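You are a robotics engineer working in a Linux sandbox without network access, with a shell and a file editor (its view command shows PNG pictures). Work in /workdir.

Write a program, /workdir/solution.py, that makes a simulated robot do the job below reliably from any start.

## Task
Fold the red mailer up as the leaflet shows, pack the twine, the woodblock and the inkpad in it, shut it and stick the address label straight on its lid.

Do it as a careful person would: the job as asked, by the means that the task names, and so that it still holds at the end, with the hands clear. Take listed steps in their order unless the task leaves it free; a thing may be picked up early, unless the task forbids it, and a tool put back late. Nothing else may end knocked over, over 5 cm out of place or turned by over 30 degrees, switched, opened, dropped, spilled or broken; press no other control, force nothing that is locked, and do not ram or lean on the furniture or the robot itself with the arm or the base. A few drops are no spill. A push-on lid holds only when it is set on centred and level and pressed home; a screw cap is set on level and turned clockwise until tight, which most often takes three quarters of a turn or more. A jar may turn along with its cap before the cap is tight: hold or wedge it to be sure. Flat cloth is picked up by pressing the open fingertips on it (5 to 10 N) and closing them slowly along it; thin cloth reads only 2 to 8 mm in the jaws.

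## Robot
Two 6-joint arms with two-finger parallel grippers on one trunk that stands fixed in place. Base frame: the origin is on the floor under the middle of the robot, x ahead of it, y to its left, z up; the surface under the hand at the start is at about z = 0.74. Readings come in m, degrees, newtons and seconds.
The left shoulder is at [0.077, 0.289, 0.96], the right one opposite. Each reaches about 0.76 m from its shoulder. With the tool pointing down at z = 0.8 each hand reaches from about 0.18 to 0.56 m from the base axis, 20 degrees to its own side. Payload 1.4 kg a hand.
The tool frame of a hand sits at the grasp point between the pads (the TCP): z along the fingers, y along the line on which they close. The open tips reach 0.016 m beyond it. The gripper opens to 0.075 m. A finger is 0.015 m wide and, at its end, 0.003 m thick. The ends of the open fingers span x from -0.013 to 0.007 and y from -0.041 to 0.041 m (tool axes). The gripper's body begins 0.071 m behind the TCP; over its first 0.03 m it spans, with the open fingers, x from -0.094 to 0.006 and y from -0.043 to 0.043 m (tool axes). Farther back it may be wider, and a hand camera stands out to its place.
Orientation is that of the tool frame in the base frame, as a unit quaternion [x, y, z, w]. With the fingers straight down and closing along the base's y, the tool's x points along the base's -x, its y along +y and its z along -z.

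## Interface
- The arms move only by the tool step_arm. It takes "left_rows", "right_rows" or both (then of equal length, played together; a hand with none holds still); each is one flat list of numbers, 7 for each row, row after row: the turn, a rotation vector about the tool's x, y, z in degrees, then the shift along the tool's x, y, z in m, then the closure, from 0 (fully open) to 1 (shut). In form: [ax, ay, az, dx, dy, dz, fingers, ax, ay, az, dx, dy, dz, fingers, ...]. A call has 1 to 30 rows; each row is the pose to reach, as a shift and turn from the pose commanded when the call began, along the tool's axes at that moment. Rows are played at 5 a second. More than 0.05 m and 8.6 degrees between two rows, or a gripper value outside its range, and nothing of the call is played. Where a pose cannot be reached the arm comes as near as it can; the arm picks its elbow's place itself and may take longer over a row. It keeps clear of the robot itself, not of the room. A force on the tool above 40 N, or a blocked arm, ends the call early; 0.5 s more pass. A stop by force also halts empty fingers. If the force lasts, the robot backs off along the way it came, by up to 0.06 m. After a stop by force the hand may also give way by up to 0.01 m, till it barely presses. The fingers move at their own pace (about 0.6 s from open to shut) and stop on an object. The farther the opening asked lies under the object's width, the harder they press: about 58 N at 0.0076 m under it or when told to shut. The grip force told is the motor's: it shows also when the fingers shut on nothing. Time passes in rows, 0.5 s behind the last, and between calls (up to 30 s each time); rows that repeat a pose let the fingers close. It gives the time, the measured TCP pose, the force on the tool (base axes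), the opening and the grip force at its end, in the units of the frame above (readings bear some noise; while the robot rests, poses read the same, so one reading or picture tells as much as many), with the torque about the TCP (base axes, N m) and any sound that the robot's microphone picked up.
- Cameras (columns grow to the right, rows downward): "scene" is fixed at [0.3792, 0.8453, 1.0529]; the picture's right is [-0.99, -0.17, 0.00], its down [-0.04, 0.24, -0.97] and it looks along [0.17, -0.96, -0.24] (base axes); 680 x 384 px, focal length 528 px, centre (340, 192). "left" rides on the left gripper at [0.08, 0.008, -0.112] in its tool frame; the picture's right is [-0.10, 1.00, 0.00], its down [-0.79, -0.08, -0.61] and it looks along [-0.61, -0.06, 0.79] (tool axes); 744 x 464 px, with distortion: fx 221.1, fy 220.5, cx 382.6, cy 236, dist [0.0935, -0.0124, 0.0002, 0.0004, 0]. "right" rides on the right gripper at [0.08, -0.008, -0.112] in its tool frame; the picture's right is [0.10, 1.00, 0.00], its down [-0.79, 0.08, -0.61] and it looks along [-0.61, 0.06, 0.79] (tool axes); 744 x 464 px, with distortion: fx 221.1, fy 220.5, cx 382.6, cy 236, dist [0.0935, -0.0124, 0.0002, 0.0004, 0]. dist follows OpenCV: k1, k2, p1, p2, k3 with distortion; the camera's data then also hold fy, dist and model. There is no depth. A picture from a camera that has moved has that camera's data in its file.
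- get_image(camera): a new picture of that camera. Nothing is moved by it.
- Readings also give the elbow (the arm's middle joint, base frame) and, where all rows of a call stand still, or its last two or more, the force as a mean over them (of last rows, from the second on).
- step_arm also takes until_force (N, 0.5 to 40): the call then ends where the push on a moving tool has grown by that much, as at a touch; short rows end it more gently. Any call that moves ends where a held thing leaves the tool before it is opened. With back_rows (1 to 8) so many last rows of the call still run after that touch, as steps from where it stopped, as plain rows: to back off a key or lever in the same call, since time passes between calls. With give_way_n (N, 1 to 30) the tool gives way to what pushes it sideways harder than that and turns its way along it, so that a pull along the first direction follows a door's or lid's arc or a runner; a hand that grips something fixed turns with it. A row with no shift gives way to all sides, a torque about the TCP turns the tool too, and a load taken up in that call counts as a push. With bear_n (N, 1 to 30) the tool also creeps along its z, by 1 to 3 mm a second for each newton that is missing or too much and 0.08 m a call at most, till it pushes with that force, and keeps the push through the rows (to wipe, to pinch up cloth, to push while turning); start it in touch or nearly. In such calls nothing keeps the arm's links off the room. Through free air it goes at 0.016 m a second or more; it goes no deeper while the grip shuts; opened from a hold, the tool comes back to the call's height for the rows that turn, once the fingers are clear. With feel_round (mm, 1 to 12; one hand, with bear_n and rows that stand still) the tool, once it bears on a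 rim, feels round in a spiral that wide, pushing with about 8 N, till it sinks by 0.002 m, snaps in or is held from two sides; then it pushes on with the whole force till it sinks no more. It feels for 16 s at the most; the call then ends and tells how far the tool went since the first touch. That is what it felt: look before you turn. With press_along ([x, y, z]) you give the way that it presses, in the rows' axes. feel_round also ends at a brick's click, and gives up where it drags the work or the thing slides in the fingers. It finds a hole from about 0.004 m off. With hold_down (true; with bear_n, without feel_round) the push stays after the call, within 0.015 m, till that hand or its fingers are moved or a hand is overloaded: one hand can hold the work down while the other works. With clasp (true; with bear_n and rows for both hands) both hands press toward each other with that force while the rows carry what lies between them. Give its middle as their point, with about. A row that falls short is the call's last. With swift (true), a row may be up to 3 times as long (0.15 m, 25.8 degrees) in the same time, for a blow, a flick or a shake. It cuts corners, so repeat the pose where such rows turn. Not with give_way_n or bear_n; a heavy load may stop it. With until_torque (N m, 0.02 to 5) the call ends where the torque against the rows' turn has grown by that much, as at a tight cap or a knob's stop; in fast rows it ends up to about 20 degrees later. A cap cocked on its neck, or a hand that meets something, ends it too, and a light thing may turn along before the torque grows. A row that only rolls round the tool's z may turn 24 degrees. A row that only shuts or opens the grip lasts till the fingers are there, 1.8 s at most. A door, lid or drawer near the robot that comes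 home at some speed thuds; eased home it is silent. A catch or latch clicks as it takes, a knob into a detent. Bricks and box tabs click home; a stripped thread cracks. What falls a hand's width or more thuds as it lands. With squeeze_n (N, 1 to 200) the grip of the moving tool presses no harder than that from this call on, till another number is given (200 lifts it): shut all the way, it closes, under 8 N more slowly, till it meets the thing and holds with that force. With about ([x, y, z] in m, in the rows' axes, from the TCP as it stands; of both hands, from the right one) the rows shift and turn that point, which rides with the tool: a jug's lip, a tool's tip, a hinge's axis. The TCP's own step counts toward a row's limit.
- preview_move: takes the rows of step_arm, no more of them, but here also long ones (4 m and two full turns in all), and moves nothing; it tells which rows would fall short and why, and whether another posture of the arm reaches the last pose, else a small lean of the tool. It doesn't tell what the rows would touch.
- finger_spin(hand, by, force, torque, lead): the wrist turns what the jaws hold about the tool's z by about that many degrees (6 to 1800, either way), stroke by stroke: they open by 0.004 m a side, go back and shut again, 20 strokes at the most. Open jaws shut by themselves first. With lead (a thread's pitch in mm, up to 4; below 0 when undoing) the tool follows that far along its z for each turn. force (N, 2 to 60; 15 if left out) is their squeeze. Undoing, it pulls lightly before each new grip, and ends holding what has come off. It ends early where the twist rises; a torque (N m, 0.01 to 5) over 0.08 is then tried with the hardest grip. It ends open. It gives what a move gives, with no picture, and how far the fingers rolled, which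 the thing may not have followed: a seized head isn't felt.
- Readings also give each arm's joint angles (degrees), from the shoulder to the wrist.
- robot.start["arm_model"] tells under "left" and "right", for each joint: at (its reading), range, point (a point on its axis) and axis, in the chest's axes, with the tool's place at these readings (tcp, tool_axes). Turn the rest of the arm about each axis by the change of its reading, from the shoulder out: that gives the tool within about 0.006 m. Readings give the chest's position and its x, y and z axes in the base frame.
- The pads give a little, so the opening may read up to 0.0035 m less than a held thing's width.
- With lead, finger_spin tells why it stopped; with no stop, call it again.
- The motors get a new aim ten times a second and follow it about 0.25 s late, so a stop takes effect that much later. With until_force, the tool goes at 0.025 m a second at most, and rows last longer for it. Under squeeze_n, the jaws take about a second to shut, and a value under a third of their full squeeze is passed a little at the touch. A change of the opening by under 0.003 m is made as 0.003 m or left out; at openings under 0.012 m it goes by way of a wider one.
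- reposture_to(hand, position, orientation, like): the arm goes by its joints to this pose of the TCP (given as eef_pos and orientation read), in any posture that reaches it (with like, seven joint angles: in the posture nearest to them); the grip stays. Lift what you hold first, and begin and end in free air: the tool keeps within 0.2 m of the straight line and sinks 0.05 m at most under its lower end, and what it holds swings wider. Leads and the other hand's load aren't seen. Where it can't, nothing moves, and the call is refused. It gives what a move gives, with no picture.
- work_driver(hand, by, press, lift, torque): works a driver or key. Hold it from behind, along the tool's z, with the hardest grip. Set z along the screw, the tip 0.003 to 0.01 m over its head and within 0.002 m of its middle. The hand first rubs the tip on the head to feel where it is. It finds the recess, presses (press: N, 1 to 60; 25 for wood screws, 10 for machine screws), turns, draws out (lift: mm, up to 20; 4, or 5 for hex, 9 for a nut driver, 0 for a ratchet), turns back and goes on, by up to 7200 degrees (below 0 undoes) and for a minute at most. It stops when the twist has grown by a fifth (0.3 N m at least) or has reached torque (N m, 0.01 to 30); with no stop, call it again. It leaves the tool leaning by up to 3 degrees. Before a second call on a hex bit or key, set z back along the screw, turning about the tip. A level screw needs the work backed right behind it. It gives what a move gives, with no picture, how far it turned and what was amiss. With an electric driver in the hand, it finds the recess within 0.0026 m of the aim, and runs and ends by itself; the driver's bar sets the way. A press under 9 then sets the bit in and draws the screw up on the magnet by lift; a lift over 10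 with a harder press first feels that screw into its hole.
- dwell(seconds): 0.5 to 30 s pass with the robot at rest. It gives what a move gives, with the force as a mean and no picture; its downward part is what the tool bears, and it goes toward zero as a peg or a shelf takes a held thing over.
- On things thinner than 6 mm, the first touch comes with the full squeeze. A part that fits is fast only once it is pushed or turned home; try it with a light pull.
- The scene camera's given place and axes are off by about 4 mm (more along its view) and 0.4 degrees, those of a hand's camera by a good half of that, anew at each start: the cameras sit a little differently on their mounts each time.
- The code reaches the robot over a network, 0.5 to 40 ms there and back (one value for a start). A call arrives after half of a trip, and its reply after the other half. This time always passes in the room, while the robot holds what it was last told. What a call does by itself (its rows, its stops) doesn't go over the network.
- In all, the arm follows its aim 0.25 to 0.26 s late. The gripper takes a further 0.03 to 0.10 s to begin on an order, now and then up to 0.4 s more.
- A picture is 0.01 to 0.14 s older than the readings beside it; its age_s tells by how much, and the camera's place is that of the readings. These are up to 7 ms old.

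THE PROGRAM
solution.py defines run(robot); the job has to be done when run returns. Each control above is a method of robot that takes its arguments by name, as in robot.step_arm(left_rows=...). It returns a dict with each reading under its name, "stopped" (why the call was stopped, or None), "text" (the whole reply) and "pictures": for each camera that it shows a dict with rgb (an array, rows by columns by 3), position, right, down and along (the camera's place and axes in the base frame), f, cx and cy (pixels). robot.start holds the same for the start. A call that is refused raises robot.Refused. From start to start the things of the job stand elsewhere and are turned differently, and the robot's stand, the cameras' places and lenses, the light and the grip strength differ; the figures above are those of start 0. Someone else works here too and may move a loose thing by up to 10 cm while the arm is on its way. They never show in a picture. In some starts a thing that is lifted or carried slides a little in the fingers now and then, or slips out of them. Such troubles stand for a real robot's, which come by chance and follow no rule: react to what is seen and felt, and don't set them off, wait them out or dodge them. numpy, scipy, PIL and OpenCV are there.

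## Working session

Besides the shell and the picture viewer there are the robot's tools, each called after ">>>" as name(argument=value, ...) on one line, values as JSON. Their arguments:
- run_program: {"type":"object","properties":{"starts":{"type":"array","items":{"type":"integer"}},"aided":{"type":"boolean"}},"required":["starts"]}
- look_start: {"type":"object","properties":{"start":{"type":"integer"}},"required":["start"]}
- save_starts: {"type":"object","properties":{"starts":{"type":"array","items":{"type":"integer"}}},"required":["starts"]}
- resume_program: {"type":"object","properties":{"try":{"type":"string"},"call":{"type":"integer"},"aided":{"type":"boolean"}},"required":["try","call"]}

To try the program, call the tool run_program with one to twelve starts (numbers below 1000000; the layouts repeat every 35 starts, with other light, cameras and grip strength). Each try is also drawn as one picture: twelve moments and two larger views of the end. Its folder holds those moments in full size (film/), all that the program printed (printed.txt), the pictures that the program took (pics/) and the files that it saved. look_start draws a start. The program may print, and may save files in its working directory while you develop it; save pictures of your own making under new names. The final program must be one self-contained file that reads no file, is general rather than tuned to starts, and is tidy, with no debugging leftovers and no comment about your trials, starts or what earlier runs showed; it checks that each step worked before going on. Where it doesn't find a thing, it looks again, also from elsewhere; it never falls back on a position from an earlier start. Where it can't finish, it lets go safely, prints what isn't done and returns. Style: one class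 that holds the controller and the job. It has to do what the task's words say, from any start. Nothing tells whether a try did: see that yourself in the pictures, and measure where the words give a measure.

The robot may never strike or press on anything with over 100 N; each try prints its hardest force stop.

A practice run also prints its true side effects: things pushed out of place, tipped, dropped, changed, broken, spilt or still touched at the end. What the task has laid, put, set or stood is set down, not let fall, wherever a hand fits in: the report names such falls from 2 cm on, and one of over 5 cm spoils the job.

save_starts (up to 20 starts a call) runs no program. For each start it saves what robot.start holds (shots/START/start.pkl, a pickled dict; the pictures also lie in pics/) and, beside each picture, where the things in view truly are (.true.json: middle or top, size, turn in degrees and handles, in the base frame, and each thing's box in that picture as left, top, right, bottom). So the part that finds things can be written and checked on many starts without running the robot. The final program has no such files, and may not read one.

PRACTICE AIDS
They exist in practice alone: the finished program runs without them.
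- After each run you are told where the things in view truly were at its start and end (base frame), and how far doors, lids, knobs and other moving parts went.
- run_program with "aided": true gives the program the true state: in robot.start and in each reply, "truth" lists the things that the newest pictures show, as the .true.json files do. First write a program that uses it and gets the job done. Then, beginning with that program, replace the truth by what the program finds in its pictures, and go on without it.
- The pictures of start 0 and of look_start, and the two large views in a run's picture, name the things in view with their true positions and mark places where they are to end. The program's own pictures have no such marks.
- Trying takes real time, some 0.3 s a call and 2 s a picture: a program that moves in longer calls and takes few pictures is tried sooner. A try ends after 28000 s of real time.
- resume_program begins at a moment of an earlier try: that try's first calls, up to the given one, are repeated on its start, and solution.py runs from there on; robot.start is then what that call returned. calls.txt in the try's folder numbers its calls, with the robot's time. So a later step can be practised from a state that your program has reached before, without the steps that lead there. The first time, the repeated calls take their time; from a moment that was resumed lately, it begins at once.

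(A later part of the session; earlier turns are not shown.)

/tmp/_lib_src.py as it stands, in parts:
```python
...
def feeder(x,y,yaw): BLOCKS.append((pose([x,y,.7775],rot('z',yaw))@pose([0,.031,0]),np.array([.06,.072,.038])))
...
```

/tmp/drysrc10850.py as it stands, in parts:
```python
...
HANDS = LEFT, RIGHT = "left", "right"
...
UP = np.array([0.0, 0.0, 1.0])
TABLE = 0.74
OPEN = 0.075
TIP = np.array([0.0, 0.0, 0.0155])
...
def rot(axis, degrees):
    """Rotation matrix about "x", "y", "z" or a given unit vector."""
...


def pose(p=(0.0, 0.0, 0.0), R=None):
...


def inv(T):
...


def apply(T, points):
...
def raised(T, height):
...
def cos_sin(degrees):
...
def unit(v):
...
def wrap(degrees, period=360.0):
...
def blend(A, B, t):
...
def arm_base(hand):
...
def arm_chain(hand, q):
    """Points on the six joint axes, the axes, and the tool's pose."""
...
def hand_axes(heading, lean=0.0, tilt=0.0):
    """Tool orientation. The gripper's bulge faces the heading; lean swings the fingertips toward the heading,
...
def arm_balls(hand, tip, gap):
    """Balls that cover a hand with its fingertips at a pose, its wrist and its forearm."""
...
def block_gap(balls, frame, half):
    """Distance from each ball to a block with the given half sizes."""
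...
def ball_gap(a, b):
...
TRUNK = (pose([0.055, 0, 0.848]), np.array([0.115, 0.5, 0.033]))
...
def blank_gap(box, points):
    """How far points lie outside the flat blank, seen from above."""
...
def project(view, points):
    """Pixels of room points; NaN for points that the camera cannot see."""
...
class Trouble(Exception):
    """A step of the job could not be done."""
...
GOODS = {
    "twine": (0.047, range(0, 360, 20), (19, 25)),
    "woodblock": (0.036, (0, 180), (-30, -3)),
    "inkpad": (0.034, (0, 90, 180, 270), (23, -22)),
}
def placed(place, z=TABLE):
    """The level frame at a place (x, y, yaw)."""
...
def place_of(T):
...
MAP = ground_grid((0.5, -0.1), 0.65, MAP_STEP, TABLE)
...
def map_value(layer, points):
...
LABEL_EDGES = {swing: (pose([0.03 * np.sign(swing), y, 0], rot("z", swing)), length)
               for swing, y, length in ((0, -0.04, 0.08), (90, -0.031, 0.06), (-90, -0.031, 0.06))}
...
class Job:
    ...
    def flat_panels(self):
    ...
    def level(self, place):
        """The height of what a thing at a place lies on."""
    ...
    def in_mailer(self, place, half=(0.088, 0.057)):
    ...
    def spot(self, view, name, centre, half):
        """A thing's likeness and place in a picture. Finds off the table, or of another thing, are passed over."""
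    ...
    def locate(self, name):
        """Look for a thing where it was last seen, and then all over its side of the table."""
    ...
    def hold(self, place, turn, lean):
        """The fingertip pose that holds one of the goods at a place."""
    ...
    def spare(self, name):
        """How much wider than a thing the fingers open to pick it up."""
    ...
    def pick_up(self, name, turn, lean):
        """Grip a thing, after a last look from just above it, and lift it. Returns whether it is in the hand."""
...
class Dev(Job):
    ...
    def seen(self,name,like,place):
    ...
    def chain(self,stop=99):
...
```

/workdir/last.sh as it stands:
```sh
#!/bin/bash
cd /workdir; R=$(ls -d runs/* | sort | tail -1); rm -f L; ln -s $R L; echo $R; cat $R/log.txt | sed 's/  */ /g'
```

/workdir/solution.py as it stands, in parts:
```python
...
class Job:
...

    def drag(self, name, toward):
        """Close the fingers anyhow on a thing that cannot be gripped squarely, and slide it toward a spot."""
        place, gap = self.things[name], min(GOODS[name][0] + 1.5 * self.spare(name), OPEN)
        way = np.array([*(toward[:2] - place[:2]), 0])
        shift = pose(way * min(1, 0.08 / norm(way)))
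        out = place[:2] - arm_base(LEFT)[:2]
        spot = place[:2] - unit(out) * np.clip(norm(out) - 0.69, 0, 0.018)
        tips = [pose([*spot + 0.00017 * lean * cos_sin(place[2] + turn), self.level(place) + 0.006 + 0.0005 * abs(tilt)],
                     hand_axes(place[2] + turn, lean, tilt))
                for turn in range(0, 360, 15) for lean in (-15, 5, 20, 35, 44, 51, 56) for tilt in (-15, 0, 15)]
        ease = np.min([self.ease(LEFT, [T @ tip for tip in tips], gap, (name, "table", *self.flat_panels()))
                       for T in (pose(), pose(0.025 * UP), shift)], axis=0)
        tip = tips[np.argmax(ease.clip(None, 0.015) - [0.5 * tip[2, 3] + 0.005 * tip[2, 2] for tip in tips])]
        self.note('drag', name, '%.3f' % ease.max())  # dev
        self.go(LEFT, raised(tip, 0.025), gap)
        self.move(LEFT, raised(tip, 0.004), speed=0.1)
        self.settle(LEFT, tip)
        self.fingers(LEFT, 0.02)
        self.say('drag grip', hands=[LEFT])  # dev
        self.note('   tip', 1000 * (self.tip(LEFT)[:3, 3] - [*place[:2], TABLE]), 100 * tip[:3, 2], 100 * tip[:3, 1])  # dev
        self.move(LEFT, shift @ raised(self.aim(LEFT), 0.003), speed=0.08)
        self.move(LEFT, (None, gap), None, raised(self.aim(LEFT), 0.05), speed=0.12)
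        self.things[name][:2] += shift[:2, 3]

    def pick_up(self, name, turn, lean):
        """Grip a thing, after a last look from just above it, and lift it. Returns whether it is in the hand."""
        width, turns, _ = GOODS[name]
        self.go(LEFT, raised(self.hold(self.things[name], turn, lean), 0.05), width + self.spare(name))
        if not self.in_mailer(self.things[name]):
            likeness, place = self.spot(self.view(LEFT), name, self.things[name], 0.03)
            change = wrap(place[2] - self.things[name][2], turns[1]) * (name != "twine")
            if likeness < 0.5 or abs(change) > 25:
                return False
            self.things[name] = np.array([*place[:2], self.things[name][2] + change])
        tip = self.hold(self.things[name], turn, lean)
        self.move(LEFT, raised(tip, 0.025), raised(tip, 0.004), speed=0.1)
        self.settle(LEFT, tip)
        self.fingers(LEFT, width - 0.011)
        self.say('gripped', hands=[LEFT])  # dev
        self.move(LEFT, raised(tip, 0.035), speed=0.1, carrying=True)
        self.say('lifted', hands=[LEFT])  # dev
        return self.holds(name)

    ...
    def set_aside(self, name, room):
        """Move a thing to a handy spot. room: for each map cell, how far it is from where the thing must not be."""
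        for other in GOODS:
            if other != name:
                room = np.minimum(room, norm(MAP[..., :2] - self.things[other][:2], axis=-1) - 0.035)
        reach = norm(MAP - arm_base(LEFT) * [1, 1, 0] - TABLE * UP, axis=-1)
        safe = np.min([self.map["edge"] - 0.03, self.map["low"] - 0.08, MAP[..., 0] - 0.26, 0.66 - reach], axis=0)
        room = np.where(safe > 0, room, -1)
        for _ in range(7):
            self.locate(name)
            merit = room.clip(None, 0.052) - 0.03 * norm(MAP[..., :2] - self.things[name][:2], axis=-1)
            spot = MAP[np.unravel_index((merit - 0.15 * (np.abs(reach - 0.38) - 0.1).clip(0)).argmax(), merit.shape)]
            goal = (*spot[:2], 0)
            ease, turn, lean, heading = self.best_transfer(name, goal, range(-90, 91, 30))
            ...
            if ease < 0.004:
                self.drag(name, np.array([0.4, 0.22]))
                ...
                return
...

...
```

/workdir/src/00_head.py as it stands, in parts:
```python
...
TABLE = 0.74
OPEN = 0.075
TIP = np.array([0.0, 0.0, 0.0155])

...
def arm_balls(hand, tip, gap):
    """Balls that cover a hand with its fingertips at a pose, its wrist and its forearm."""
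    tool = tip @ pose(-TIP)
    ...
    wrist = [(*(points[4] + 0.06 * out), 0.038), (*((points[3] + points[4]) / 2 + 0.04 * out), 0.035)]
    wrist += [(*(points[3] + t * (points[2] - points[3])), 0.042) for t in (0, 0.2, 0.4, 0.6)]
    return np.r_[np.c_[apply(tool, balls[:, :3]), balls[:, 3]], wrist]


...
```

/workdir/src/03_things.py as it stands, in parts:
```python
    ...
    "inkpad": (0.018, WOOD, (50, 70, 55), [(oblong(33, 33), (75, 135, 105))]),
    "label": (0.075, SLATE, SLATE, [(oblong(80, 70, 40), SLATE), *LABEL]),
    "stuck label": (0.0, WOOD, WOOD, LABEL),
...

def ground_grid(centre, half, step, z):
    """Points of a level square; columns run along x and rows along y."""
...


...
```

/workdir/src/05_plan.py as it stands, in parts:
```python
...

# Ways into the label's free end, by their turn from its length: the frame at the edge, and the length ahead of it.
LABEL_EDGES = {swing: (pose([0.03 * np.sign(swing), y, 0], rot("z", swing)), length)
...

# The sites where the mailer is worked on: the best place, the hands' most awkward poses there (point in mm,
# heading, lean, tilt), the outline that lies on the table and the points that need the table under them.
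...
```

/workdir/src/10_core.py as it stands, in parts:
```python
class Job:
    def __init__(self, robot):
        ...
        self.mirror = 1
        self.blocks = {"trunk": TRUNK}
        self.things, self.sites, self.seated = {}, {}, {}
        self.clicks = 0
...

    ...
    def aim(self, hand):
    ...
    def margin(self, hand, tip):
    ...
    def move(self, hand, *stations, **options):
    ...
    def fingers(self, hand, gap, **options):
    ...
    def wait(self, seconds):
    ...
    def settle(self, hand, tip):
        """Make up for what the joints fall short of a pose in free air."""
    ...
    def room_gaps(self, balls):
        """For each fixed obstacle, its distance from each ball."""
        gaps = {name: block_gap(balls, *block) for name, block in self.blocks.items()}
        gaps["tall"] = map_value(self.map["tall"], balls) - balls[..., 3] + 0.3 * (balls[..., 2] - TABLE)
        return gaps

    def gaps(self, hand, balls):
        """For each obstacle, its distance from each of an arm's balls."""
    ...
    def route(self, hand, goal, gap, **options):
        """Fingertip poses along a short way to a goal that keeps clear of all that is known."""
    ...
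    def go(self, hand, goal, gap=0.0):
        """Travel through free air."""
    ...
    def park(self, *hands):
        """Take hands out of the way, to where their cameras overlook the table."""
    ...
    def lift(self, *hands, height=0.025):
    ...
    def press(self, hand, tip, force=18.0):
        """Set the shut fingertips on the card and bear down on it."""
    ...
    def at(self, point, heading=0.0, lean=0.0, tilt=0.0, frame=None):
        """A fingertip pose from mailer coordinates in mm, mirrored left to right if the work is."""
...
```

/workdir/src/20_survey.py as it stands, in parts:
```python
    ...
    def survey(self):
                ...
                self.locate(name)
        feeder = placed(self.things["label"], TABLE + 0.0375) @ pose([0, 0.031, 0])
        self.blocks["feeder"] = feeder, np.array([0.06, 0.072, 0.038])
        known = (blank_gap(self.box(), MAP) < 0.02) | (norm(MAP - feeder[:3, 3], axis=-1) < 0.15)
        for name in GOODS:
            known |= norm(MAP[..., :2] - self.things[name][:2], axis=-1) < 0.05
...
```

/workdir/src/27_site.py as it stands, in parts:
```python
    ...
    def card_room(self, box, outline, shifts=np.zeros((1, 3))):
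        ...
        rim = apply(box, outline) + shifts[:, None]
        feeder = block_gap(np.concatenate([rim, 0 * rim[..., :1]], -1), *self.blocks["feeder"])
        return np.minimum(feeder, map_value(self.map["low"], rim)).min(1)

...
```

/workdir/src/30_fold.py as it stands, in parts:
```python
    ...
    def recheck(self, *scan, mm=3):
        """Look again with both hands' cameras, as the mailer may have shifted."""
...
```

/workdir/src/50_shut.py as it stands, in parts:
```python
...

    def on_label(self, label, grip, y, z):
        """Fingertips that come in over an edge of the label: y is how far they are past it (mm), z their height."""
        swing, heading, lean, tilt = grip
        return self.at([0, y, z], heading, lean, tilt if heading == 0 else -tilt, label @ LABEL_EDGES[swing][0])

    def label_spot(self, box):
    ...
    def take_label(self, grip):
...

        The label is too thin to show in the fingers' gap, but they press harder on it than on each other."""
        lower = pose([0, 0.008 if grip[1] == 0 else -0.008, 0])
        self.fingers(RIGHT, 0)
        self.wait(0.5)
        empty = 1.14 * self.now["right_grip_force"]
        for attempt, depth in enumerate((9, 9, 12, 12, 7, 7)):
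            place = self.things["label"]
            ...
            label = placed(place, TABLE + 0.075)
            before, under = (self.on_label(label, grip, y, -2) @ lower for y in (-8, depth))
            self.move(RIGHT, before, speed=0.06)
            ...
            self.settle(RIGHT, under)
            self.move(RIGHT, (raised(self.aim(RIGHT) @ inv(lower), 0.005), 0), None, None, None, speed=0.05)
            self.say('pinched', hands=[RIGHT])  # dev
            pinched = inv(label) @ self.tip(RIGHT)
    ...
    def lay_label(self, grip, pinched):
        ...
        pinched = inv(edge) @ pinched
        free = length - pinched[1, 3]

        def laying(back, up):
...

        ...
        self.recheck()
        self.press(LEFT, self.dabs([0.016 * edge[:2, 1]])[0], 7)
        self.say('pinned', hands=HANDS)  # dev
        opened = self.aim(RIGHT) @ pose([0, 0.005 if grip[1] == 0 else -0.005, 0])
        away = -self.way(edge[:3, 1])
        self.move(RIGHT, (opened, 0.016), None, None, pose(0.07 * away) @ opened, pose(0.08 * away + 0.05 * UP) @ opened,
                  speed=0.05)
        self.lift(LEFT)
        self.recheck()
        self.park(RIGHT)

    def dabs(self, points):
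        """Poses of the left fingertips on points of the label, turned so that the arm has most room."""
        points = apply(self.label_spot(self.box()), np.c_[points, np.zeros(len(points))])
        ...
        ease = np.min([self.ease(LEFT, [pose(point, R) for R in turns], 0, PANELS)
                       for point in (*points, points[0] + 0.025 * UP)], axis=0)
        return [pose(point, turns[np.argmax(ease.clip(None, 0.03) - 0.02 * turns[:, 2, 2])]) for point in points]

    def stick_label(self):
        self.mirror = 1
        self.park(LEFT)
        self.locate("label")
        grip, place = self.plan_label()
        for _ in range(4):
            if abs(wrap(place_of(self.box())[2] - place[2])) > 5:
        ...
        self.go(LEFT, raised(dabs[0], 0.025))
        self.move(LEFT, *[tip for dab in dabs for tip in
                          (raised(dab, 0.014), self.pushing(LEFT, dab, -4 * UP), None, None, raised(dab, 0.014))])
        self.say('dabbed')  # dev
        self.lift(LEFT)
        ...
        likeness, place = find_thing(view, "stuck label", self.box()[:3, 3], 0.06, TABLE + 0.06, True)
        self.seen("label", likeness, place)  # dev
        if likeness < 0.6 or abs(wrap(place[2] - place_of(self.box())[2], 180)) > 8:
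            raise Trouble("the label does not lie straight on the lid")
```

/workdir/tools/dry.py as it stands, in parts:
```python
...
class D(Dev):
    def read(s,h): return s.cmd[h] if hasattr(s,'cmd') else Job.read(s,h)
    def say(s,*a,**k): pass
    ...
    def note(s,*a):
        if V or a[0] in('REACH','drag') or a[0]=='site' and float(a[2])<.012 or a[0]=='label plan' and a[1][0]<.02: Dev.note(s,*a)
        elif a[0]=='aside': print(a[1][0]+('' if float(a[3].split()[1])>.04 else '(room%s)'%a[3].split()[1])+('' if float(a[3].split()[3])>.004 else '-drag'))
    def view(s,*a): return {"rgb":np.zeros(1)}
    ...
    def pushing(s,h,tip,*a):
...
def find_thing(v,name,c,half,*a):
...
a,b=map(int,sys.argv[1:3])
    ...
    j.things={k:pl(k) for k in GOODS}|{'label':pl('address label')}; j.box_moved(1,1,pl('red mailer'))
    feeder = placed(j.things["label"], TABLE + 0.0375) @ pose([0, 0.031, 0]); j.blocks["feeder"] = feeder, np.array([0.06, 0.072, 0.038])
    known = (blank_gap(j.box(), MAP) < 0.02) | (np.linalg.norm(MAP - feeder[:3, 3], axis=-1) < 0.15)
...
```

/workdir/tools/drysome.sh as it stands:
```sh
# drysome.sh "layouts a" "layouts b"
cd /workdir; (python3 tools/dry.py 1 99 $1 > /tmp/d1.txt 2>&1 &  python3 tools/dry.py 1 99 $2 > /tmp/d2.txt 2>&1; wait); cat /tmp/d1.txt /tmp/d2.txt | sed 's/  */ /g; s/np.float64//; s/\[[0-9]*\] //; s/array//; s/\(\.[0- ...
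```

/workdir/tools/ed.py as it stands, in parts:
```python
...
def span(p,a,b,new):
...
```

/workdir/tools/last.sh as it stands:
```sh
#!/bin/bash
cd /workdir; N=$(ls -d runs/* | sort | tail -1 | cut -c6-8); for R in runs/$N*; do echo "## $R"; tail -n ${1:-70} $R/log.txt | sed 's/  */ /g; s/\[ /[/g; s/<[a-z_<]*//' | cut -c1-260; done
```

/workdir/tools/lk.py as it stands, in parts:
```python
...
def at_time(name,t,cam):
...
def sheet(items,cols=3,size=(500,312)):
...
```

```bash
cd /workdir; awk '$2>752 && $2<786' runs/068_start13/calls.txt | cut -c1-200; python3 - <<'E'
from tools.lk import *
sheet([('068_start13',745,'right'),('068_start13',760,'right'),('068_start13',760,'left'),('068_start13',786,'left'),('068_start15',792,'left'),('068_start14',766,'left')])
E
```

```text
480 752.7 s step_arm
481 754.2 s step_arm
482 758.1 s step_arm
483 758.8 s reposture_to
484 759.5 s reposture_to
485 760.3 s step_arm
486 760.3 s get_image
487 760.3 s get_image
488 771.2 s step_arm
489 779.2 s step_arm
490 779.9 s step_arm
491 782.1 s step_arm
492 782.8 s reposture_to
493 783.5 s reposture_to
494 784.3 s step_arm
495 785.8 s step_arm
496 785.8 s get_image
497 785.8 s get_image
498 785.8 s get_image
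```

View /tmp/o.jpg

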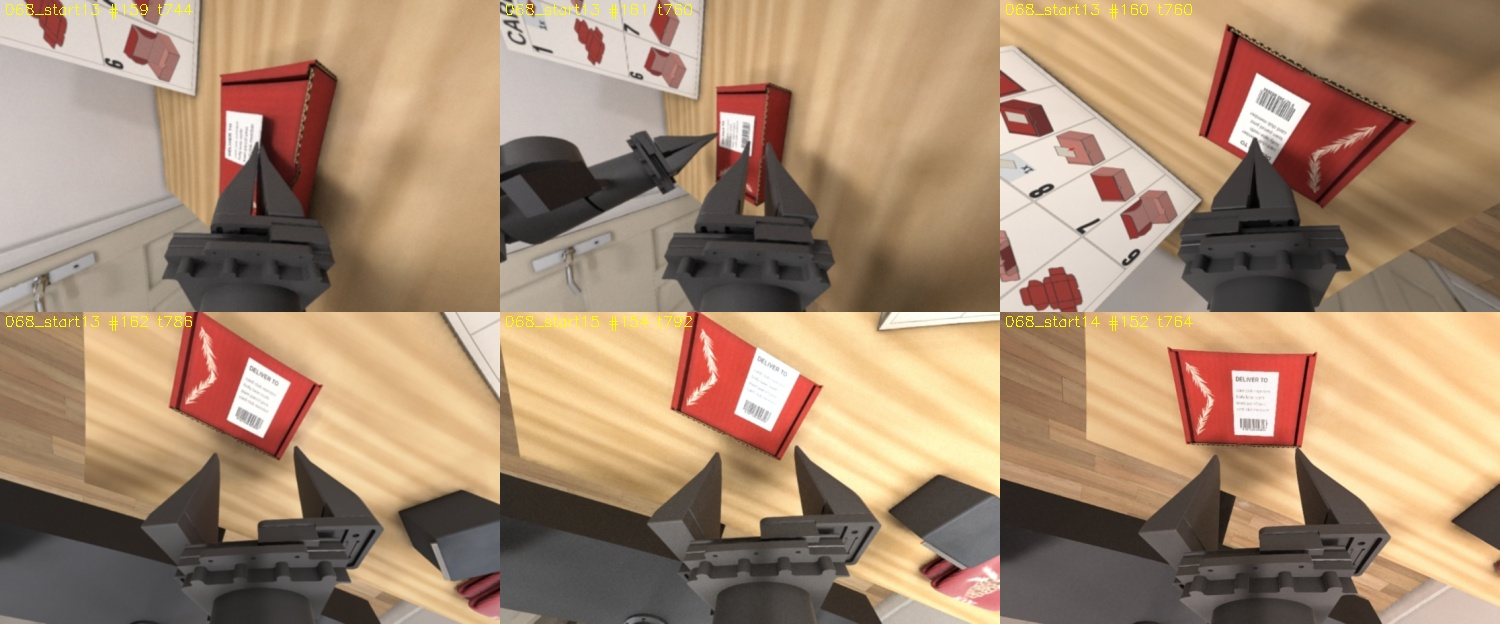

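```bash
cd /workdir; grep -h "would meet" runs/0[4-6]*/log.txt | cut -c1-170 | sed 's/  */ /g' | tail -12; python3 - <<'E'
from tools.lk import *
for name,t in (('068_start13',760),('068_start11',575)):
    B={}
    for h in HANDS:
        R,n=at_time(name,t,h); q=R.V[n]['q']; P,A,T=arm_chain(h,q); B[h]=arm_balls(h,T@pose(TIP),0.02); print(h,q,1000*P[2],1000*P[3],1000*P[4],1000*T[:3,3])
    D=norm(B[LEFT][:,None,:3]-B[RIGHT][:,:3],axis=-1)-B[LEFT][:,3:]-B[RIGHT][:,3]
    for k in np.argsort(D.ravel())[:3]:
        i,j=np.unravel_index(k,D.shape); print('  ',i,j,len(D),1000*D[i,j],1000*B[LEFT][i],1000*B[RIGHT][j])
E
```

```text
 !![303] left hand out of reach, : row 1 (row 1: the arm would meet the robot's body; short by 0.017 m and 1.0 degrees) press<hold_down<overfo
 !![304] left hand out of reach, : row 1 (row 1: the arm would meet the robot's body; short by 0.017 m and 1.0 degrees) press<hold_down<overfo
 !![100] left hand out of reach, : row 11 (row 11: the arm would meet the robot's body; short by 0.007 m and 2.0 degrees) transfer<set_aside<lay
 !![101] left hand out of reach, : row 1 (row 1: the arm would meet the robot's body; short by 0.006 m and 2.0 degrees) transfer<set_aside<lay
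 !![102] left hand out of reach, : row 1 (row 1: the arm would meet the robot's body; short by 0.013 m and 2.0 degrees) put_down<transfer<set_
 !![102] left hand out of reach, : row 1 (row 1: the arm would meet the robot's body; short by 0.014 m and 1.0 degrees) put_down<transfer<set_
 !![103] left hand out of reach, : row 1 (row 1: the arm would meet the robot's body; short by 0.008 m and 0.0 degrees) put_down<transfer<set_
 !![108] left hand out of reach, : row 5 (row 5: the arm would meet the other arm; short by 0.01 m and 0.0 degrees) put_down<transfer<set_
 !![568] left hand out of reach, : row 10 (row 10: the arm would meet the other arm; short by 0.014 m and 4.0 degrees) pick_up<transfer<pack<
 !![570] left hand out of reach, : row 1 (row 1: the arm would meet the other arm; short by 0.01 m and 3.0 degrees) pick_up<transfer<pack<
 !![572] left hand out of reach, : row 1 (row 1: the arm would meet the other arm; short by 0.008 m and 2.0 degrees) pick_up<transfer<pack<
 !![758] right hand out of reach, : row 17 (row 17: the arm would meet the other arm; short by 0.007 m and 0.0 degrees) / the right forearm leant on something, up to 7 
left [27 57 56 57 66 58] [275 190 1104] [496 76 1062] [507 71 990] [461 -19 850]
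right [65 46 81 57 137 -15] [150 -108 1142] [247 100 1040] [245 95 966] [340 -7 865]
   43 40 44 49.10367972594676 [364 144 1087 42] [247 100 1040 42]
   43 39 44 56.820301930464915 [364 144 1087 42] [263 134 1000 35]
   37 16 44 62.06609817872617 [392 -3 979 17] [312 30 937 17]
left [66 65 41 57 81 -18] [167 63 1071] [270 -166 1063] [279 -186 992] [272 -200 821]
right [-12 -14 121 62 76 -71] [16 -291 1216] [263 -343 1203] [277 -346 1131] [296 -350 960]
   38 15 44 3.569609566965476 [303 -238 1010 38] [302 -286 1042 16]
   38 27 44 11.378139175622657 [303 -238 1010 38] [289 -284 1056 17]
   38 14 44 16.19903870372206 [303 -238 1010 38] [292 -306 1027 16]
```

View /workdir/runs/068_start11/end_scene.jpg

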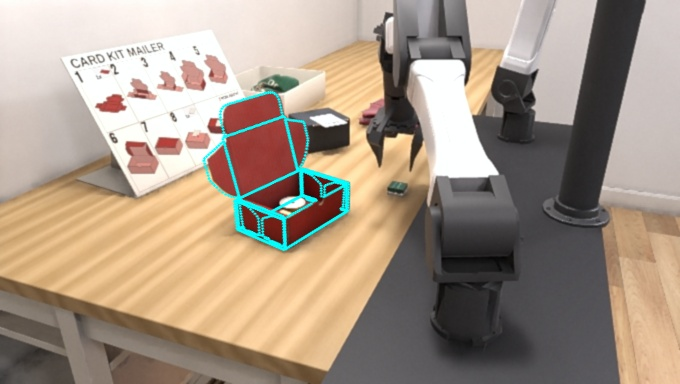

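```bash
cd /workdir; python3 - <<'E'
from tools.ed import *
sub('00_head',
("its wrist and its forearm.","and its arm."),
("    wrist += [(*(points[3] + t * (points[2] - points[3])), 0.042) for t in (0, 0.2, 0.4, 0.6)]\n    return np.r_[np.c_[apply(tool, balls[:, :3]), balls[:, 3]], wrist]",
"    arm = [(*(points[3] + t * (points[2] - points[3])), 0.042 + 0.018 * t ** 2) for t in np.linspace(0, 1, 6)]\n    arm += [(*(points[2] + t * (points[1] - points[2])), 0.045) for t in (0.2, 0.4)]\n    return np.r_[np.c_[apply(tool, balls[:, :3]), balls[:, 3]], wrist, arm]"))
sub('25_goods',
("""        safe = np.min([self.map["edge"] - 0.03, self.map["low"] - 0.08, MAP[..., 0] - 0.26, 0.66 - reach], axis=0)
""","""        safe = np.min([self.map["edge"] - 0.03, self.map["low"] - 0.08, MAP[..., 0] - 0.26, MAP[..., 1] + 0.16, 0.66 - reach], 0)
"""))
span('25_goods','    def drag(self','    def pick_up(','''    def last_look(self, name):
        """Correct a thing's place by a picture from just above it. Returns whether it still lies there."""
        if self.in_mailer(self.things[name]):
            return True
        likeness, place = self.spot(self.view(LEFT), name, self.things[name], 0.03)
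        change = wrap(place[2] - self.things[name][2], GOODS[name][1][1]) * (name != "twine")
        if likeness < 0.5 or abs(change) > 25:
            return False
        self.things[name] = np.array([*place[:2], self.things[name][2] + change])
        return True

    def drag(self, name, toward):
        """Close the fingers anyhow on a thing that cannot be gripped squarely, and slide it toward a spot."""
        place, gap = self.things[name].copy(), min(GOODS[name][0] + 1.5 * self.spare(name), OPEN)
        way = np.array([*(toward[:2] - place[:2]), 0])
        shift = pose(way * min(1, 0.08 / norm(way)))
        out, ways = unit(place[:2] - arm_base(LEFT)[:2]), []
        for short in (0, 0.006, 0.012, 0.018):
            tips = [pose([*place[:2] - short * out + 0.00017 * lean * cos_sin(place[2] + turn),
                          self.level(place) + 0.006 + 0.0005 * abs(tilt)], hand_axes(place[2] + turn, lean, tilt))
                    for turn in range(0, 360, 15) for lean in (-15, 5, 20, 35, 44, 51, 56) for tilt in (-15, 0, 15)]
            ease = np.min([self.ease(LEFT, [T @ tip for tip in tips], gap, (name, "table", *self.flat_panels()))
                           for T in (pose(), pose(0.025 * UP), shift)], axis=0)
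            ways += [(min(room, 0.015) - 0.5 * (tip[2, 3] + short) - 0.005 * tip[2, 2], tip) for room, tip in zip(ease, tips)]
            self.note('drag', name, short, '%.3f' % ease.max())  # dev
            if ease.max() > 0.015:
                break
        tip = max(ways, key=lambda way: way[0])[1]
        self.go(LEFT, raised(tip, 0.025), gap)
        self.last_look(name)
        tip = pose([*(self.things[name] - place)[:2], 0]) @ tip
        self.move(LEFT, raised(tip, 0.025), raised(tip, 0.004), speed=0.1)
        self.settle(LEFT, tip)
        self.fingers(LEFT, 0.02)
        self.say('drag grip', hands=[LEFT])  # dev
        self.note('   tip', 1000 * (self.tip(LEFT)[:3, 3] - [*self.things[name][:2], TABLE]), 100 * tip[:3, 2], 100 * tip[:3, 1])  # dev
        self.move(LEFT, shift @ raised(self.aim(LEFT), 0.003), speed=0.08)
        self.move(LEFT, (None, gap), None, raised(self.aim(LEFT), 0.05), speed=0.12)
        self.things[name][:2] += shift[:2, 3]

''')
span('25_goods','''        width, turns, _ = GOODS[name]''','''        tip = self.hold(self.things[name], turn, lean)
        self.move(LEFT, raised(tip, 0.025)''','''        width = GOODS[name][0]
        self.go(LEFT, raised(self.hold(self.things[name], turn, lean), 0.05), width + self.spare(name))
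        if not self.last_look(name):
            return False
''')
sub('50_shut',
("""        lower = pose([0, 0.008 if grip[1] == 0 else -0.008, 0])
        self.fingers(RIGHT, 0)""","""        self.fingers(RIGHT, 0)"""),
("(9, 9, 12, 12, 7, 7)","(4, 4, 7, 7, 2, 2)"),
('''    def on_label(self, label, grip, y, z):
        """Fingertips that come in over an edge of the label: y is how far they are past it (mm), z their height."""
        swing, heading, lean, tilt = grip
        return self.at([0, y, z], heading, lean, tilt if heading == 0 else -tilt, label @ LABEL_EDGES[swing][0])
''','''    def on_label(self, label, grip, y, z, gap=0.0):
        """Fingers that come in over an edge of the label: y is how far the lower tip is past it (mm), z its height."""
        swing, heading, lean, tilt = grip
        sign = 1 if heading == 0 else -1
        return self.at([0, y, z], heading, lean, sign * tilt, label @ LABEL_EDGES[swing][0]) @ pose([0, sign * gap / 2, 0])
'''),
("(self.on_label(label, grip, y, -2) @ lower for y in (-8, depth))","(self.on_label(label, grip, y, -7, 0.03) for y in (-13, depth))"),
("""            self.move(RIGHT, (raised(self.aim(RIGHT) @ inv(lower), 0.005), 0), None, None, None, speed=0.05)
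""","""            trim = self.aim(RIGHT) @ inv(under)
            self.move(RIGHT, *[(trim @ self.on_label(label, grip, depth + y, z, gap), gap)
                               for y, z, gap in ((4, 2, 0.03), (5, 5, 0.015), (7, 8, 0))], None, None, None, speed=0.04)
"""),
("""        free = length - pinched[1, 3]
""","""        free = length - pinched[1, 3] if grip[0] else 0.06 + norm(pinched[1:3, 3] - [0.02, 0])
"""),
("""        self.press(LEFT, self.dabs([0.016 * edge[:2, 1]])[0], 7)
        self.say('pinned', hands=HANDS)  # dev
        opened = self.aim(RIGHT) @ pose([0, 0.005 if grip[1] == 0 else -0.005, 0])
        away = -self.way(edge[:3, 1])
        self.move(RIGHT, (opened, 0.016), None, None, pose(0.07 * away) @ opened, pose(0.08 * away + 0.05 * UP) @ opened,
                  speed=0.05)
""","""        opened = self.aim(RIGHT) @ pose([0, 0.005 if grip[1] == 0 else -0.005, 0])
        away = [pose(up * UP - back * self.way(edge[:3, 1])) @ opened for back, up in ((0.05, 0), (0.055, 0.04))]
        self.press(LEFT, self.dabs([0.016 * edge[:2, 1]], away)[0], 7)
        self.say('pinned', hands=HANDS)  # dev
        self.move(RIGHT, (opened, 0.016), None, None, *away, speed=0.05)
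"""),
('''    def dabs(self, points):
        """Poses of the left fingertips on points of the label, turned so that the arm has most room."""''',
'''    def dabs(self, points, shun=()):
        """Poses of the left fingertips on points of the label that leave most room, also to poses of the right hand."""'''),
("""                       for point in (*points, points[0] + 0.025 * UP)], axis=0)
""","""                       for point in (*points, points[0] + 0.025 * UP)], axis=0)
        for tip in shun:
            balls = np.array([arm_balls(LEFT, pose(points[0], R), 0) for R in turns])
            ease = np.minimum(ease, ball_gap(balls, arm_balls(RIGHT, tip, 0.016)).min(1))
        self.note('dabs', '%.3f' % ease.max())  # dev
"""),
("""        self.move(LEFT, *[tip for dab in dabs for tip in
                          (raised(dab, 0.014), self.pushing(LEFT, dab, -4 * UP), None, None, raised(dab, 0.014))])
""","""        for dab in dabs:
            self.move(LEFT, raised(dab, 0.013), raised(dab, 0.004), self.pushing(LEFT, dab, -4 * UP), None,
                      raised(dab, 0.013))
            self.say('dab', hands=[LEFT])  # dev
"""))
s=open('tools/dry.py').read()
s=s.replace("a[0]=='label plan' and a[1][0]<.02","a[0]=='label plan' and a[1][0]<.015 or a[0]=='dabs' and float(a[1])<.02")
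open('tools/dry.py','w').write(s)
E
sed -i "/self.say('dab', hands/d" src/50_shut.py
cat > exp/all.py <<'E'
def experiment(j):
    j.clicks=getattr(j,'clicks',0); j.chain()
E
python3 build.py exp/all.py runs/066_start20/ck_12.pkl runs/068_start15/ck_12.pkl runs/068_start8/ck_09.pkl
```

```text
resume runs/066_start20 ['412']
resume runs/068_start15 ['444']
resume runs/068_start8 ['328']
```

>>> resume_program(try="runs/066_start20", call=412, aided=true)

```text
start 20: the program ran to its end; ended at 747 s after 48 calls; force stops 0; side effects: none; picture: runs/069_start20/film.png
truly, at the start (base frame, m): red mailer middle [0.342, -0.207, 0.741], turned -93.0 degrees; twine middle [0.48, 0.134, 0.749], turned -164.0 degrees; red mailer inside top [0.346, -0.207, 0.743], turned -93.0 degrees; woodblock middle [0.263, 0.134, 0.749], turned -42.0 degrees; inkpad middle [0.42, 0.067, 0.749], turned 165.0 degrees; address label middle [0.237, -0.465, 0.815], turned -110.0 degrees; red mailer front wall middle [0.257, -0.203, 0.741], turned to 0.0 degrees (shut 90.0, open 0.0); red mailer right outer wall middle [0.337, -0.324, 0.741], turned to -0.0 degrees (shut 90.0, open 0.0); red mailer right front ear middle [0.253, -0.313, 0.741], turned to -0.0 degrees (shut 90.0, open 0.0); red mailer back wall middle [0.428, -0.211, 0.741], turned to -0.0 degrees (shut 90.0, open 0.0); red mailer right wall top middle [0.335, -0.356, 0.741], turned to 0.0 degrees (shut 90.0, open 0.0); red mailer right back ear middle [0.421, -0.32, 0.741], turned to 0.0 degrees (shut 90.0, open 0.0); red mailer left outer wall middle [0.347, -0.089, 0.741], turned to -0.0 degrees (shut 90.0, open 0.0); red mailer left front ear middle [0.263, -0.093, 0.741], turned to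 -0.0 degrees (shut 90.0, open 0.0); red mailer right inner wall middle [0.334, -0.388, 0.741], turned to 0.0 degrees (shut 90.0, open 0.0); red mailer left back ear middle [0.431, -0.101, 0.741], turned to 0.0 degrees (shut 90.0, open 0.0)
truly, at the end (base frame, m): address label middle [0.273, -0.416, 0.815], turned -131.0 degrees; label feeder middle [0.305, -0.444, 0.777], turned -131.0 degrees; folded red t-shirt middle [0.345, -0.745, 0.771], turned -89.0 degrees; folded red t-shirt middle [0.355, -0.741, 0.75], turned -91.0 degrees; red mailer left wall top middle [0.44, 0.047, 0.8], turned to 82.9 degrees (shut 90.0, open 0.0); red mailer left outer wall middle [0.441, 0.05, 0.771], turned to 89.6 degrees (shut 90.0, open 0.0); red mailer left inner wall middle [0.44, 0.043, 0.772], turned to 96.4 degrees (shut 90.0, open 0.0); red mailer right wall top middle [0.429, -0.123, 0.8], turned to 79.2 degrees (shut 90.0, open 0.0); red mailer right outer wall middle [0.428, -0.126, 0.771], turned to 89.6 degrees (shut 90.0, open 0.0); red mailer front wall middle [0.378, -0.034, 0.77], turned to 89.4 degrees (shut 90.0, open 0.0); red mailer lid middle [0.435, -0.038, 0.797], turned to 91.4 degrees (shut 90.0, open 0.0)
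truly, parts that move: red mailer front wall turns from 90 (shut) to 0 (open) degrees: 0 at the start, 0 to 151.9 on the way, 89.4 at the end; red mailer right outer wall turns from 90 (shut) to 0 (open) degrees: -0 at the start, -0 to 90.5 on the way, 89.6 at the end; red mailer right front ear turns from 90 (shut) to 0 (open) degrees: -0 at the start, -39.2 to 164 on the way, 89.5 at the end; red mailer back wall turns from 90 (shut) to 0 (open) degrees: -0 at the start, -0.1 to 150.2 on the way, 91.3 at the end; red mailer right wall top turns from 90 (shut) to 0 (open) degrees: 0 at the start, 0 to 84.5 on the way, 79.2 at the end; red mailer right back ear turns from 90 (shut) to 0 (open) degrees: 0 at the start, -34 to 154.6 on the way, 89.5 at the end; red mailer left outer wall turns from 90 (shut) to 0 (open) degrees: -0 at the start, -0 to 90.5 on the way, 89.6 at the end; red mailer left front ear turns from 90 (shut) to 0 (open) degrees: -0 at the start, -39.2 to 164 on the way, 89.5 at the end
```

```bash
cd /workdir; bash tools/last.sh
```

```text
## runs/069_start20
[659] ===== 12 stick the label on real 0
[670] seen label 0.74 [234 -463] err [-3 2] -1 z815 tilt0
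[670] label plan (np.float64(-0.006414573517804056), (90, 0, -10, 38), array([0, -0, -94]))
[680] seen label 0.56 [231 -465] err [-6 0] -61 z815 tilt0
[685] seen label 0.73 [236 -463] err [-1 2] -1 z815 tilt0
[691] seen label 0.57 [231 -465] err [-6 0] -61 z815 tilt0
[698] pinched: Lfe 90 Lbe 90 Louter 90 Ltop 83 Linner 96 Lwing 103 Rtop 79 |r [429 -185 90] F[-2 -0 0] g0.0/42
[698] pinch [-5 -21 16] 44
[698] REACH right [-60 31 89 96 72 -51] -7.764849876864119 take_label
[702] peeled: front 89 |r [463 -207 179] F[1 0 -2] g0.0/42
[704] seen label 0.52 [239 -451] err [-7 -1] -63 z815 tilt0
[709] seen label 0.76 [245 -448] err [-1 2] -1 z815 tilt0
[714] seen label 0.57 [238 -450] err [-9 0] -56 z815 tilt0
[721] pinched: Router 90 |r [412 -175 88] F[-1 -0 0] g0.0/41
[721] pinch [-5 -20 15] 44
[721] REACH right [-60 27 95 92 69 -45] -3.998061333689435 take_label
[725] peeled: |r [444 -201 178] F[1 2 -2] g0.0/42
[726] seen label 0.51 [251 -432] err [-8 -1] -60 z815 tilt0
[731] seen label 0.77 [258 -430] err [-1 1] 2 z815 tilt0
[736] seen label 0.58 [251 -432] err [-8 -1] -47 z815 tilt0
[743] pinched: Rinner 100 Rwing 102 |r [393 -164 86] F[-1 0 0] g0.0/38
[743] pinch [-3 -21 12] 44
[743] REACH right [-58 22 101 87 65 -38] 0.9030787516681329 take_label
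[747] peeled: |r [421 -190 178] F[-1 1 -2] g0.0/39
[747] EXC Trouble('the label would not come off its feeder') ["experiment: j.clicks=getattr(j,'clicks',0); j.chain()", 'stick_label: self.lay_label(grip, self.take_label(grip))', 'take_label: raise Trouble("the label would not come off its feeder")']
[747] END real 75: front 89 lid 91 Lfe 90 Lbe 90 Louter 90 Ltop 83 Linner 96 Lwing 103 Router 90 Rtop 79 
 rel twi [19 22 12] -126 t0 woo [-31 -3 12] 87 t0 ink [22 -28 12] 0 t0 add [388 -134 75] -37 t0
```

```bash
cd /workdir; python3 - <<'E'
from tools.lk import *
R=Run('069_start20')
ims=[]
for t in (680,685):
    _,n=at_time('069_start20',t,'right'); v=R.view(n); T=v['T']['address label']; c=project(v,np.array(T['centre'])).astype(int)
    im=v['rgb'].astype(np.uint8)[:,:,::-1]; ims.append(cv2.resize(im[max(c[1]-75,0):,max(c[0]-100,0):][:150,:200],None,fx=3.5,fy=3.5,interpolation=cv2.INTER_CUBIC))
    print(v['T']['label feeder'],T)
cv2.imwrite('/tmp/o.jpg',np.hstack(ims))
E
ls runs/069_start20/film
```

```text
{'name': 'label feeder', 'centre': [0.277, -0.479, 0.777], 'size': [0.12, 0.118, 0.075], 'yaw': -110.0, 'tilt': 0, 'foot_top_z': [0.74, 0.815]} {'name': 'address label', 'centre': [0.237, -0.465, 0.815], 'size': [0.06, 0.08, 0.0], 'yaw': -110.0, 'tilt': 0, 'foot_top_z': [0.815, 0.816]}
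{'name': 'label feeder', 'centre': [0.277, -0.479, 0.777], 'size': [0.12, 0.118, 0.075], 'yaw': -110.0, 'tilt': 0, 'foot_top_z': [0.74, 0.815]} {'name': 'address label', 'centre': [0.237, -0.465, 0.815], 'size': [0.06, 0.08, 0.0], 'yaw': -110.0, 'tilt': 0, 'foot_top_z': [0.815, 0.816]}
00_0s.png
01_23s.png
02_70s.png
03_102s.png
04_148s.png
05_189s.png
06_263s.png
07_333s.png
08_461s.png
09_571s.png
10_747s.png
11_747s.png
```

View /tmp/o.jpg

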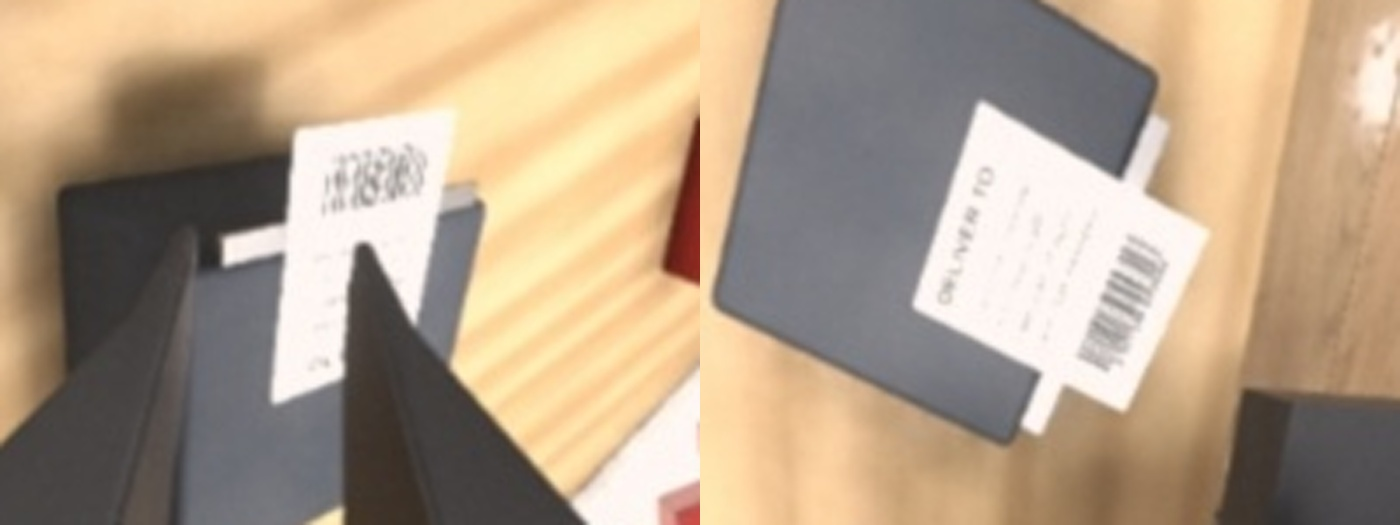

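```bash
cd /workdir; python3 - <<'E'
from tools.ed import *
span('05_plan',"# Ways into the label's free end","# The sites where","")
sub('20_survey',
("""        feeder = placed(self.things["label"], TABLE + 0.0375) @ pose([0, 0.031, 0])
        self.blocks["feeder"] = feeder, np.array([0.06, 0.072, 0.038])
        known = (blank_gap(self.box(), MAP) < 0.02) | (norm(MAP - feeder[:3, 3], axis=-1) < 0.15)
""","""        feeder = feeder_block(self.things["label"])[0]
        known = (blank_gap(self.box(), MAP) < 0.02) | (norm(MAP - feeder[:3, 3], axis=-1) < 0.15)
"""))
sub('03_things',("def ground_grid(",'''def feeder_block(label):
    """The frame and half sizes of a block around the feeder that holds the label at a place."""
    return placed(label, TABLE + FEEDER / 2) @ pose([0, 0.031, 0]), np.array([0.06, 0.072, FEEDER / 2])


def ground_grid('''),('"label": (0.075,','"label": (FEEDER,'))
sub('00_head',("OPEN = 0.075\n","FEEDER = 0.075\nOPEN = 0.075\n"))
sub('10_core',('        self.blocks = {"trunk": TRUNK}\n',''),
("""        gaps = {name: block_gap(balls, *block) for name, block in self.blocks.items()}
        gaps["tall"] = map_value(self.map["tall"], balls) - balls[..., 3] + 0.3 * (balls[..., 2] - TABLE)
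""","""        gaps = {"trunk": block_gap(balls, *TRUNK),
                "tall": map_value(self.map["tall"], balls) - balls[..., 3] + 0.3 * (balls[..., 2] - TABLE)}
        if "label" in self.things:
            gaps["feeder"] = block_gap(balls, *feeder_block(self.things["label"]))
"""))
sub('27_site',('*self.blocks["feeder"])','*feeder_block(self.things["label"]))'))
span('50_shut','    def on_label(','    def dabs(','''    def on_label(self, label, grip, y, z, gap=0.0):
        """Fingers that come in over the label's free end: y is how far the lower tip is past it (mm), z its height."""
        heading, lean, tilt = grip
        sign = 1 if heading == 0 else -1
        return self.at([0, y - 40, z], heading, lean, sign * tilt, label) @ pose([0, sign * gap / 2, 0])

    def label_spot(self, box):
        return box @ pose([0.018, 0, 0.0585])

    def plan_label(self):
        """The grip for the label, with places of the label and the mailer at which it can be taken and laid on."""
        label, box = self.things["label"], place_of(self.box())
        boxes = [box] + [np.array([x, 0.0, yaw]) for yaw in (-95, -80, -65, -50) for x in (0.44, 0.47)]
        labels = [label]
        for shift in product((-0.08, 0.04, 0.08, 0.12), (0, 0.05), (-20, 0, 20)):
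            middle = feeder_block(label + shift)[0][:3, 3]
            if min(map_value(self.map["low"], middle), map_value(self.map["edge"], middle),
                   norm(middle[:2] - box[:2]) - 0.15) > 0.11:
                labels.append(label + shift)

        def cost(places, least):
            moves = norm((places - places[0]) * [0.02, 0.02, 0.00002], axis=1)
            return moves + least * (moves > 0)

        best = -np.inf, None
        for grip in product((0, 180), range(-60, 41, 10), (45, 38, 30)):
            taking = np.min([self.ease(RIGHT, [self.on_label(placed(place, TABLE + FEEDER), grip, y, z) for place in labels],
                                       0.03, ("feeder", "arm")) for y, z in ((8, -3), (-12, 5), (12, 35))], axis=0)
            laying = np.array([min(0.002 * self.margin(RIGHT, tip), block_gap(arm_balls(RIGHT, tip, 0), *TRUNK).min())
                               for tip in (self.on_label(self.label_spot(placed(place)), grip, 0, 6) for place in boxes)])
            merit = (np.minimum.outer(taking, laying).clip(None, 0.024) - np.add.outer(cost(labels, 0.012), cost(boxes, 0.006))
                     - 0.0003 * (45 - grip[2]) - 0.00012 * abs(grip[1]))
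            if merit.max() > best[0]:
                i, k = np.unravel_index(merit.argmax(), merit.shape)
                best = merit.max(), (grip, labels[i], boxes[k])
        self.note('label plan', (round(best[0], 3), best[1][0], (best[1][1] - label) * [1000, 1000, 1], best[1][2][2].round()))  # dev
        return best[1]

    def shove_feeder(self, place):
        """Slide the feeder by the open fingertips on its top, until the label's seat is at a place."""
        if np.abs(place - self.things["label"]) @ [1, 1, 0.001] < 0.025:
            return
        first, last = (placed(end, TABLE + FEEDER) for end in (self.things["label"], place))
        tips = [self.at([0, 54, 0], 90, 3, 0, blend(first, last, t)) for t in np.linspace(0, 1, 6)]
        self.go(RIGHT, raised(tips[0], 0.015), OPEN)
        self.move(RIGHT, raised(tips[0], -0.002), *[self.pushing(RIGHT, tip, -10 * UP) for tip in tips], None, speed=0.05)
        self.say('shoved', hands=[RIGHT])  # dev
        self.lift(RIGHT)
        self.things["label"] = place

    def take_label(self, grip):
        """Pinch the label's free end and peel it off the feeder. Gives the fingertips' pose on the label.

        The label is too thin to show in the fingers' gap, but they press harder on it than on each other."""
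        self.fingers(RIGHT, 0)
        self.wait(0.5)
        empty = 1.14 * self.now["right_grip_force"]
        for depth in (4, 4, 7, 7, 2, 4):
            place = self.things["label"]
            self.go(RIGHT, self.on_label(placed(place, TABLE + FEEDER), grip, -16, 14), 0.03)
            likeness, found = find_thing(self.view(RIGHT), "label", place, 0.012)
            self.seen("label", likeness, found)  # dev
            if likeness < 0.55 or abs(wrap(found[2] - place[2])) > 10:
                self.locate("label")
                continue
            label = placed(found, TABLE + FEEDER)
            before, under = (self.on_label(label, grip, y, -7, 0.03) for y in (-13, depth))
            self.move(RIGHT, before, speed=0.06)
            self.settle(RIGHT, before)
            self.move(RIGHT, under @ inv(before) @ self.aim(RIGHT), speed=0.05)
            self.settle(RIGHT, under)
            trim = self.aim(RIGHT) @ inv(under)
            self.move(RIGHT, *[(trim @ self.on_label(label, grip, depth + y, z, gap), gap)
                               for y, z, gap in ((4, 2, 0.03), (5, 5, 0.015), (7, 8, 0))], None, None, None, speed=0.04)
            self.say('pinched', hands=[RIGHT])  # dev
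            pinched = inv(label) @ self.tip(RIGHT)
            self.note('pinch', 1000 * pinched[:3, 3], '%.0f' % empty)  # dev
            self.move(RIGHT, *[self.on_label(label, grip, y, z) for y, z in ((14, 15), (16, 35), (10, 60), (-5, 105))],
                      speed=0.04)
            self.say('peeled', hands=[RIGHT])  # dev
            if self.now["right_grip_force"] > empty:
                return pinched
        raise Trouble("the label would not come off its feeder")

    def lay_label(self, grip, pinched):
        """Set the label's far end on the lid, let the rest roll down, and pin it there while the fingers leave it."""
        free = 0.058 + norm(pinched[1:3, 3] + [0.018, 0])

        def laying(back, up):
            return self.label_spot(self.box()) @ pose([pinched[0, 3], 0.04 - back * free, up * free],
                                                      rot("x", 42 - grip[2]) @ pinched[:3, :3])

        self.move(RIGHT, *self.route(RIGHT, raised(laying(0.59, 1), 0.034), 0, load=(0.04, 0.05)))
        self.recheck()
        self.move(RIGHT, laying(0.59, 1), speed=0.1)
        self.settle(RIGHT, laying(0.59, 1))
        trim = self.aim(RIGHT) @ inv(self.tip(RIGHT))
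        self.move(RIGHT, *[trim @ laying(*station) for station in ((0.62, 0.72), (0.76, 0.5), (0.88, 0.27), (0.94, 0.12))],
                  None, speed=0.04)
        self.say('laid', hands=[RIGHT])  # dev
        self.recheck()
        opened = self.aim(RIGHT) @ pose([0, 0.005 if grip[0] == 0 else -0.005, 0])
        away = [pose(self.way(shift)) @ opened for shift in ((0, -0.05, 0), (0, -0.055, 0.04))]
        self.press(LEFT, self.dabs([(0, 0.016)], away)[0], 7)
        self.say('pinned', hands=HANDS)  # dev
        self.move(RIGHT, (opened, 0.016), None, None, *away, speed=0.05)
        self.lift(LEFT)
        self.recheck()
        self.park(RIGHT)

''')
sub('50_shut',("""        grip, place = self.plan_label()
""","""        home = self.things["label"]
        grip, handy, place = self.plan_label()
        if handy is not home:
            self.shove_feeder(handy)
            self.locate("label")
"""),
("""        self.seen("label", likeness, place)  # dev
        if likeness < 0.6 or""","""        self.seen("label", likeness, place)  # dev
        if handy is not home:
            self.shove_feeder(home)
        if likeness < 0.6 or"""))
s=open('tools/dry.py').read()
s=s.replace('''feeder = placed(j.things["label"], TABLE + 0.0375) @ pose([0, 0.031, 0]); j.blocks["feeder"] = feeder, np.array([0.06, 0.072, 0.038])''','feeder=feeder_block(j.things["label"])[0]')
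open('tools/dry.py','w').write(s)
E
grep -n "blocks" src/*; python3 build.py exp/all.py runs/066_start20/ck_12.pkl runs/068_start15/ck_12.pkl runs/068_start8/ck_09.pkl
```

```text
resume runs/066_start20 ['412']
resume runs/068_start15 ['444']
resume runs/068_start8 ['328']
```

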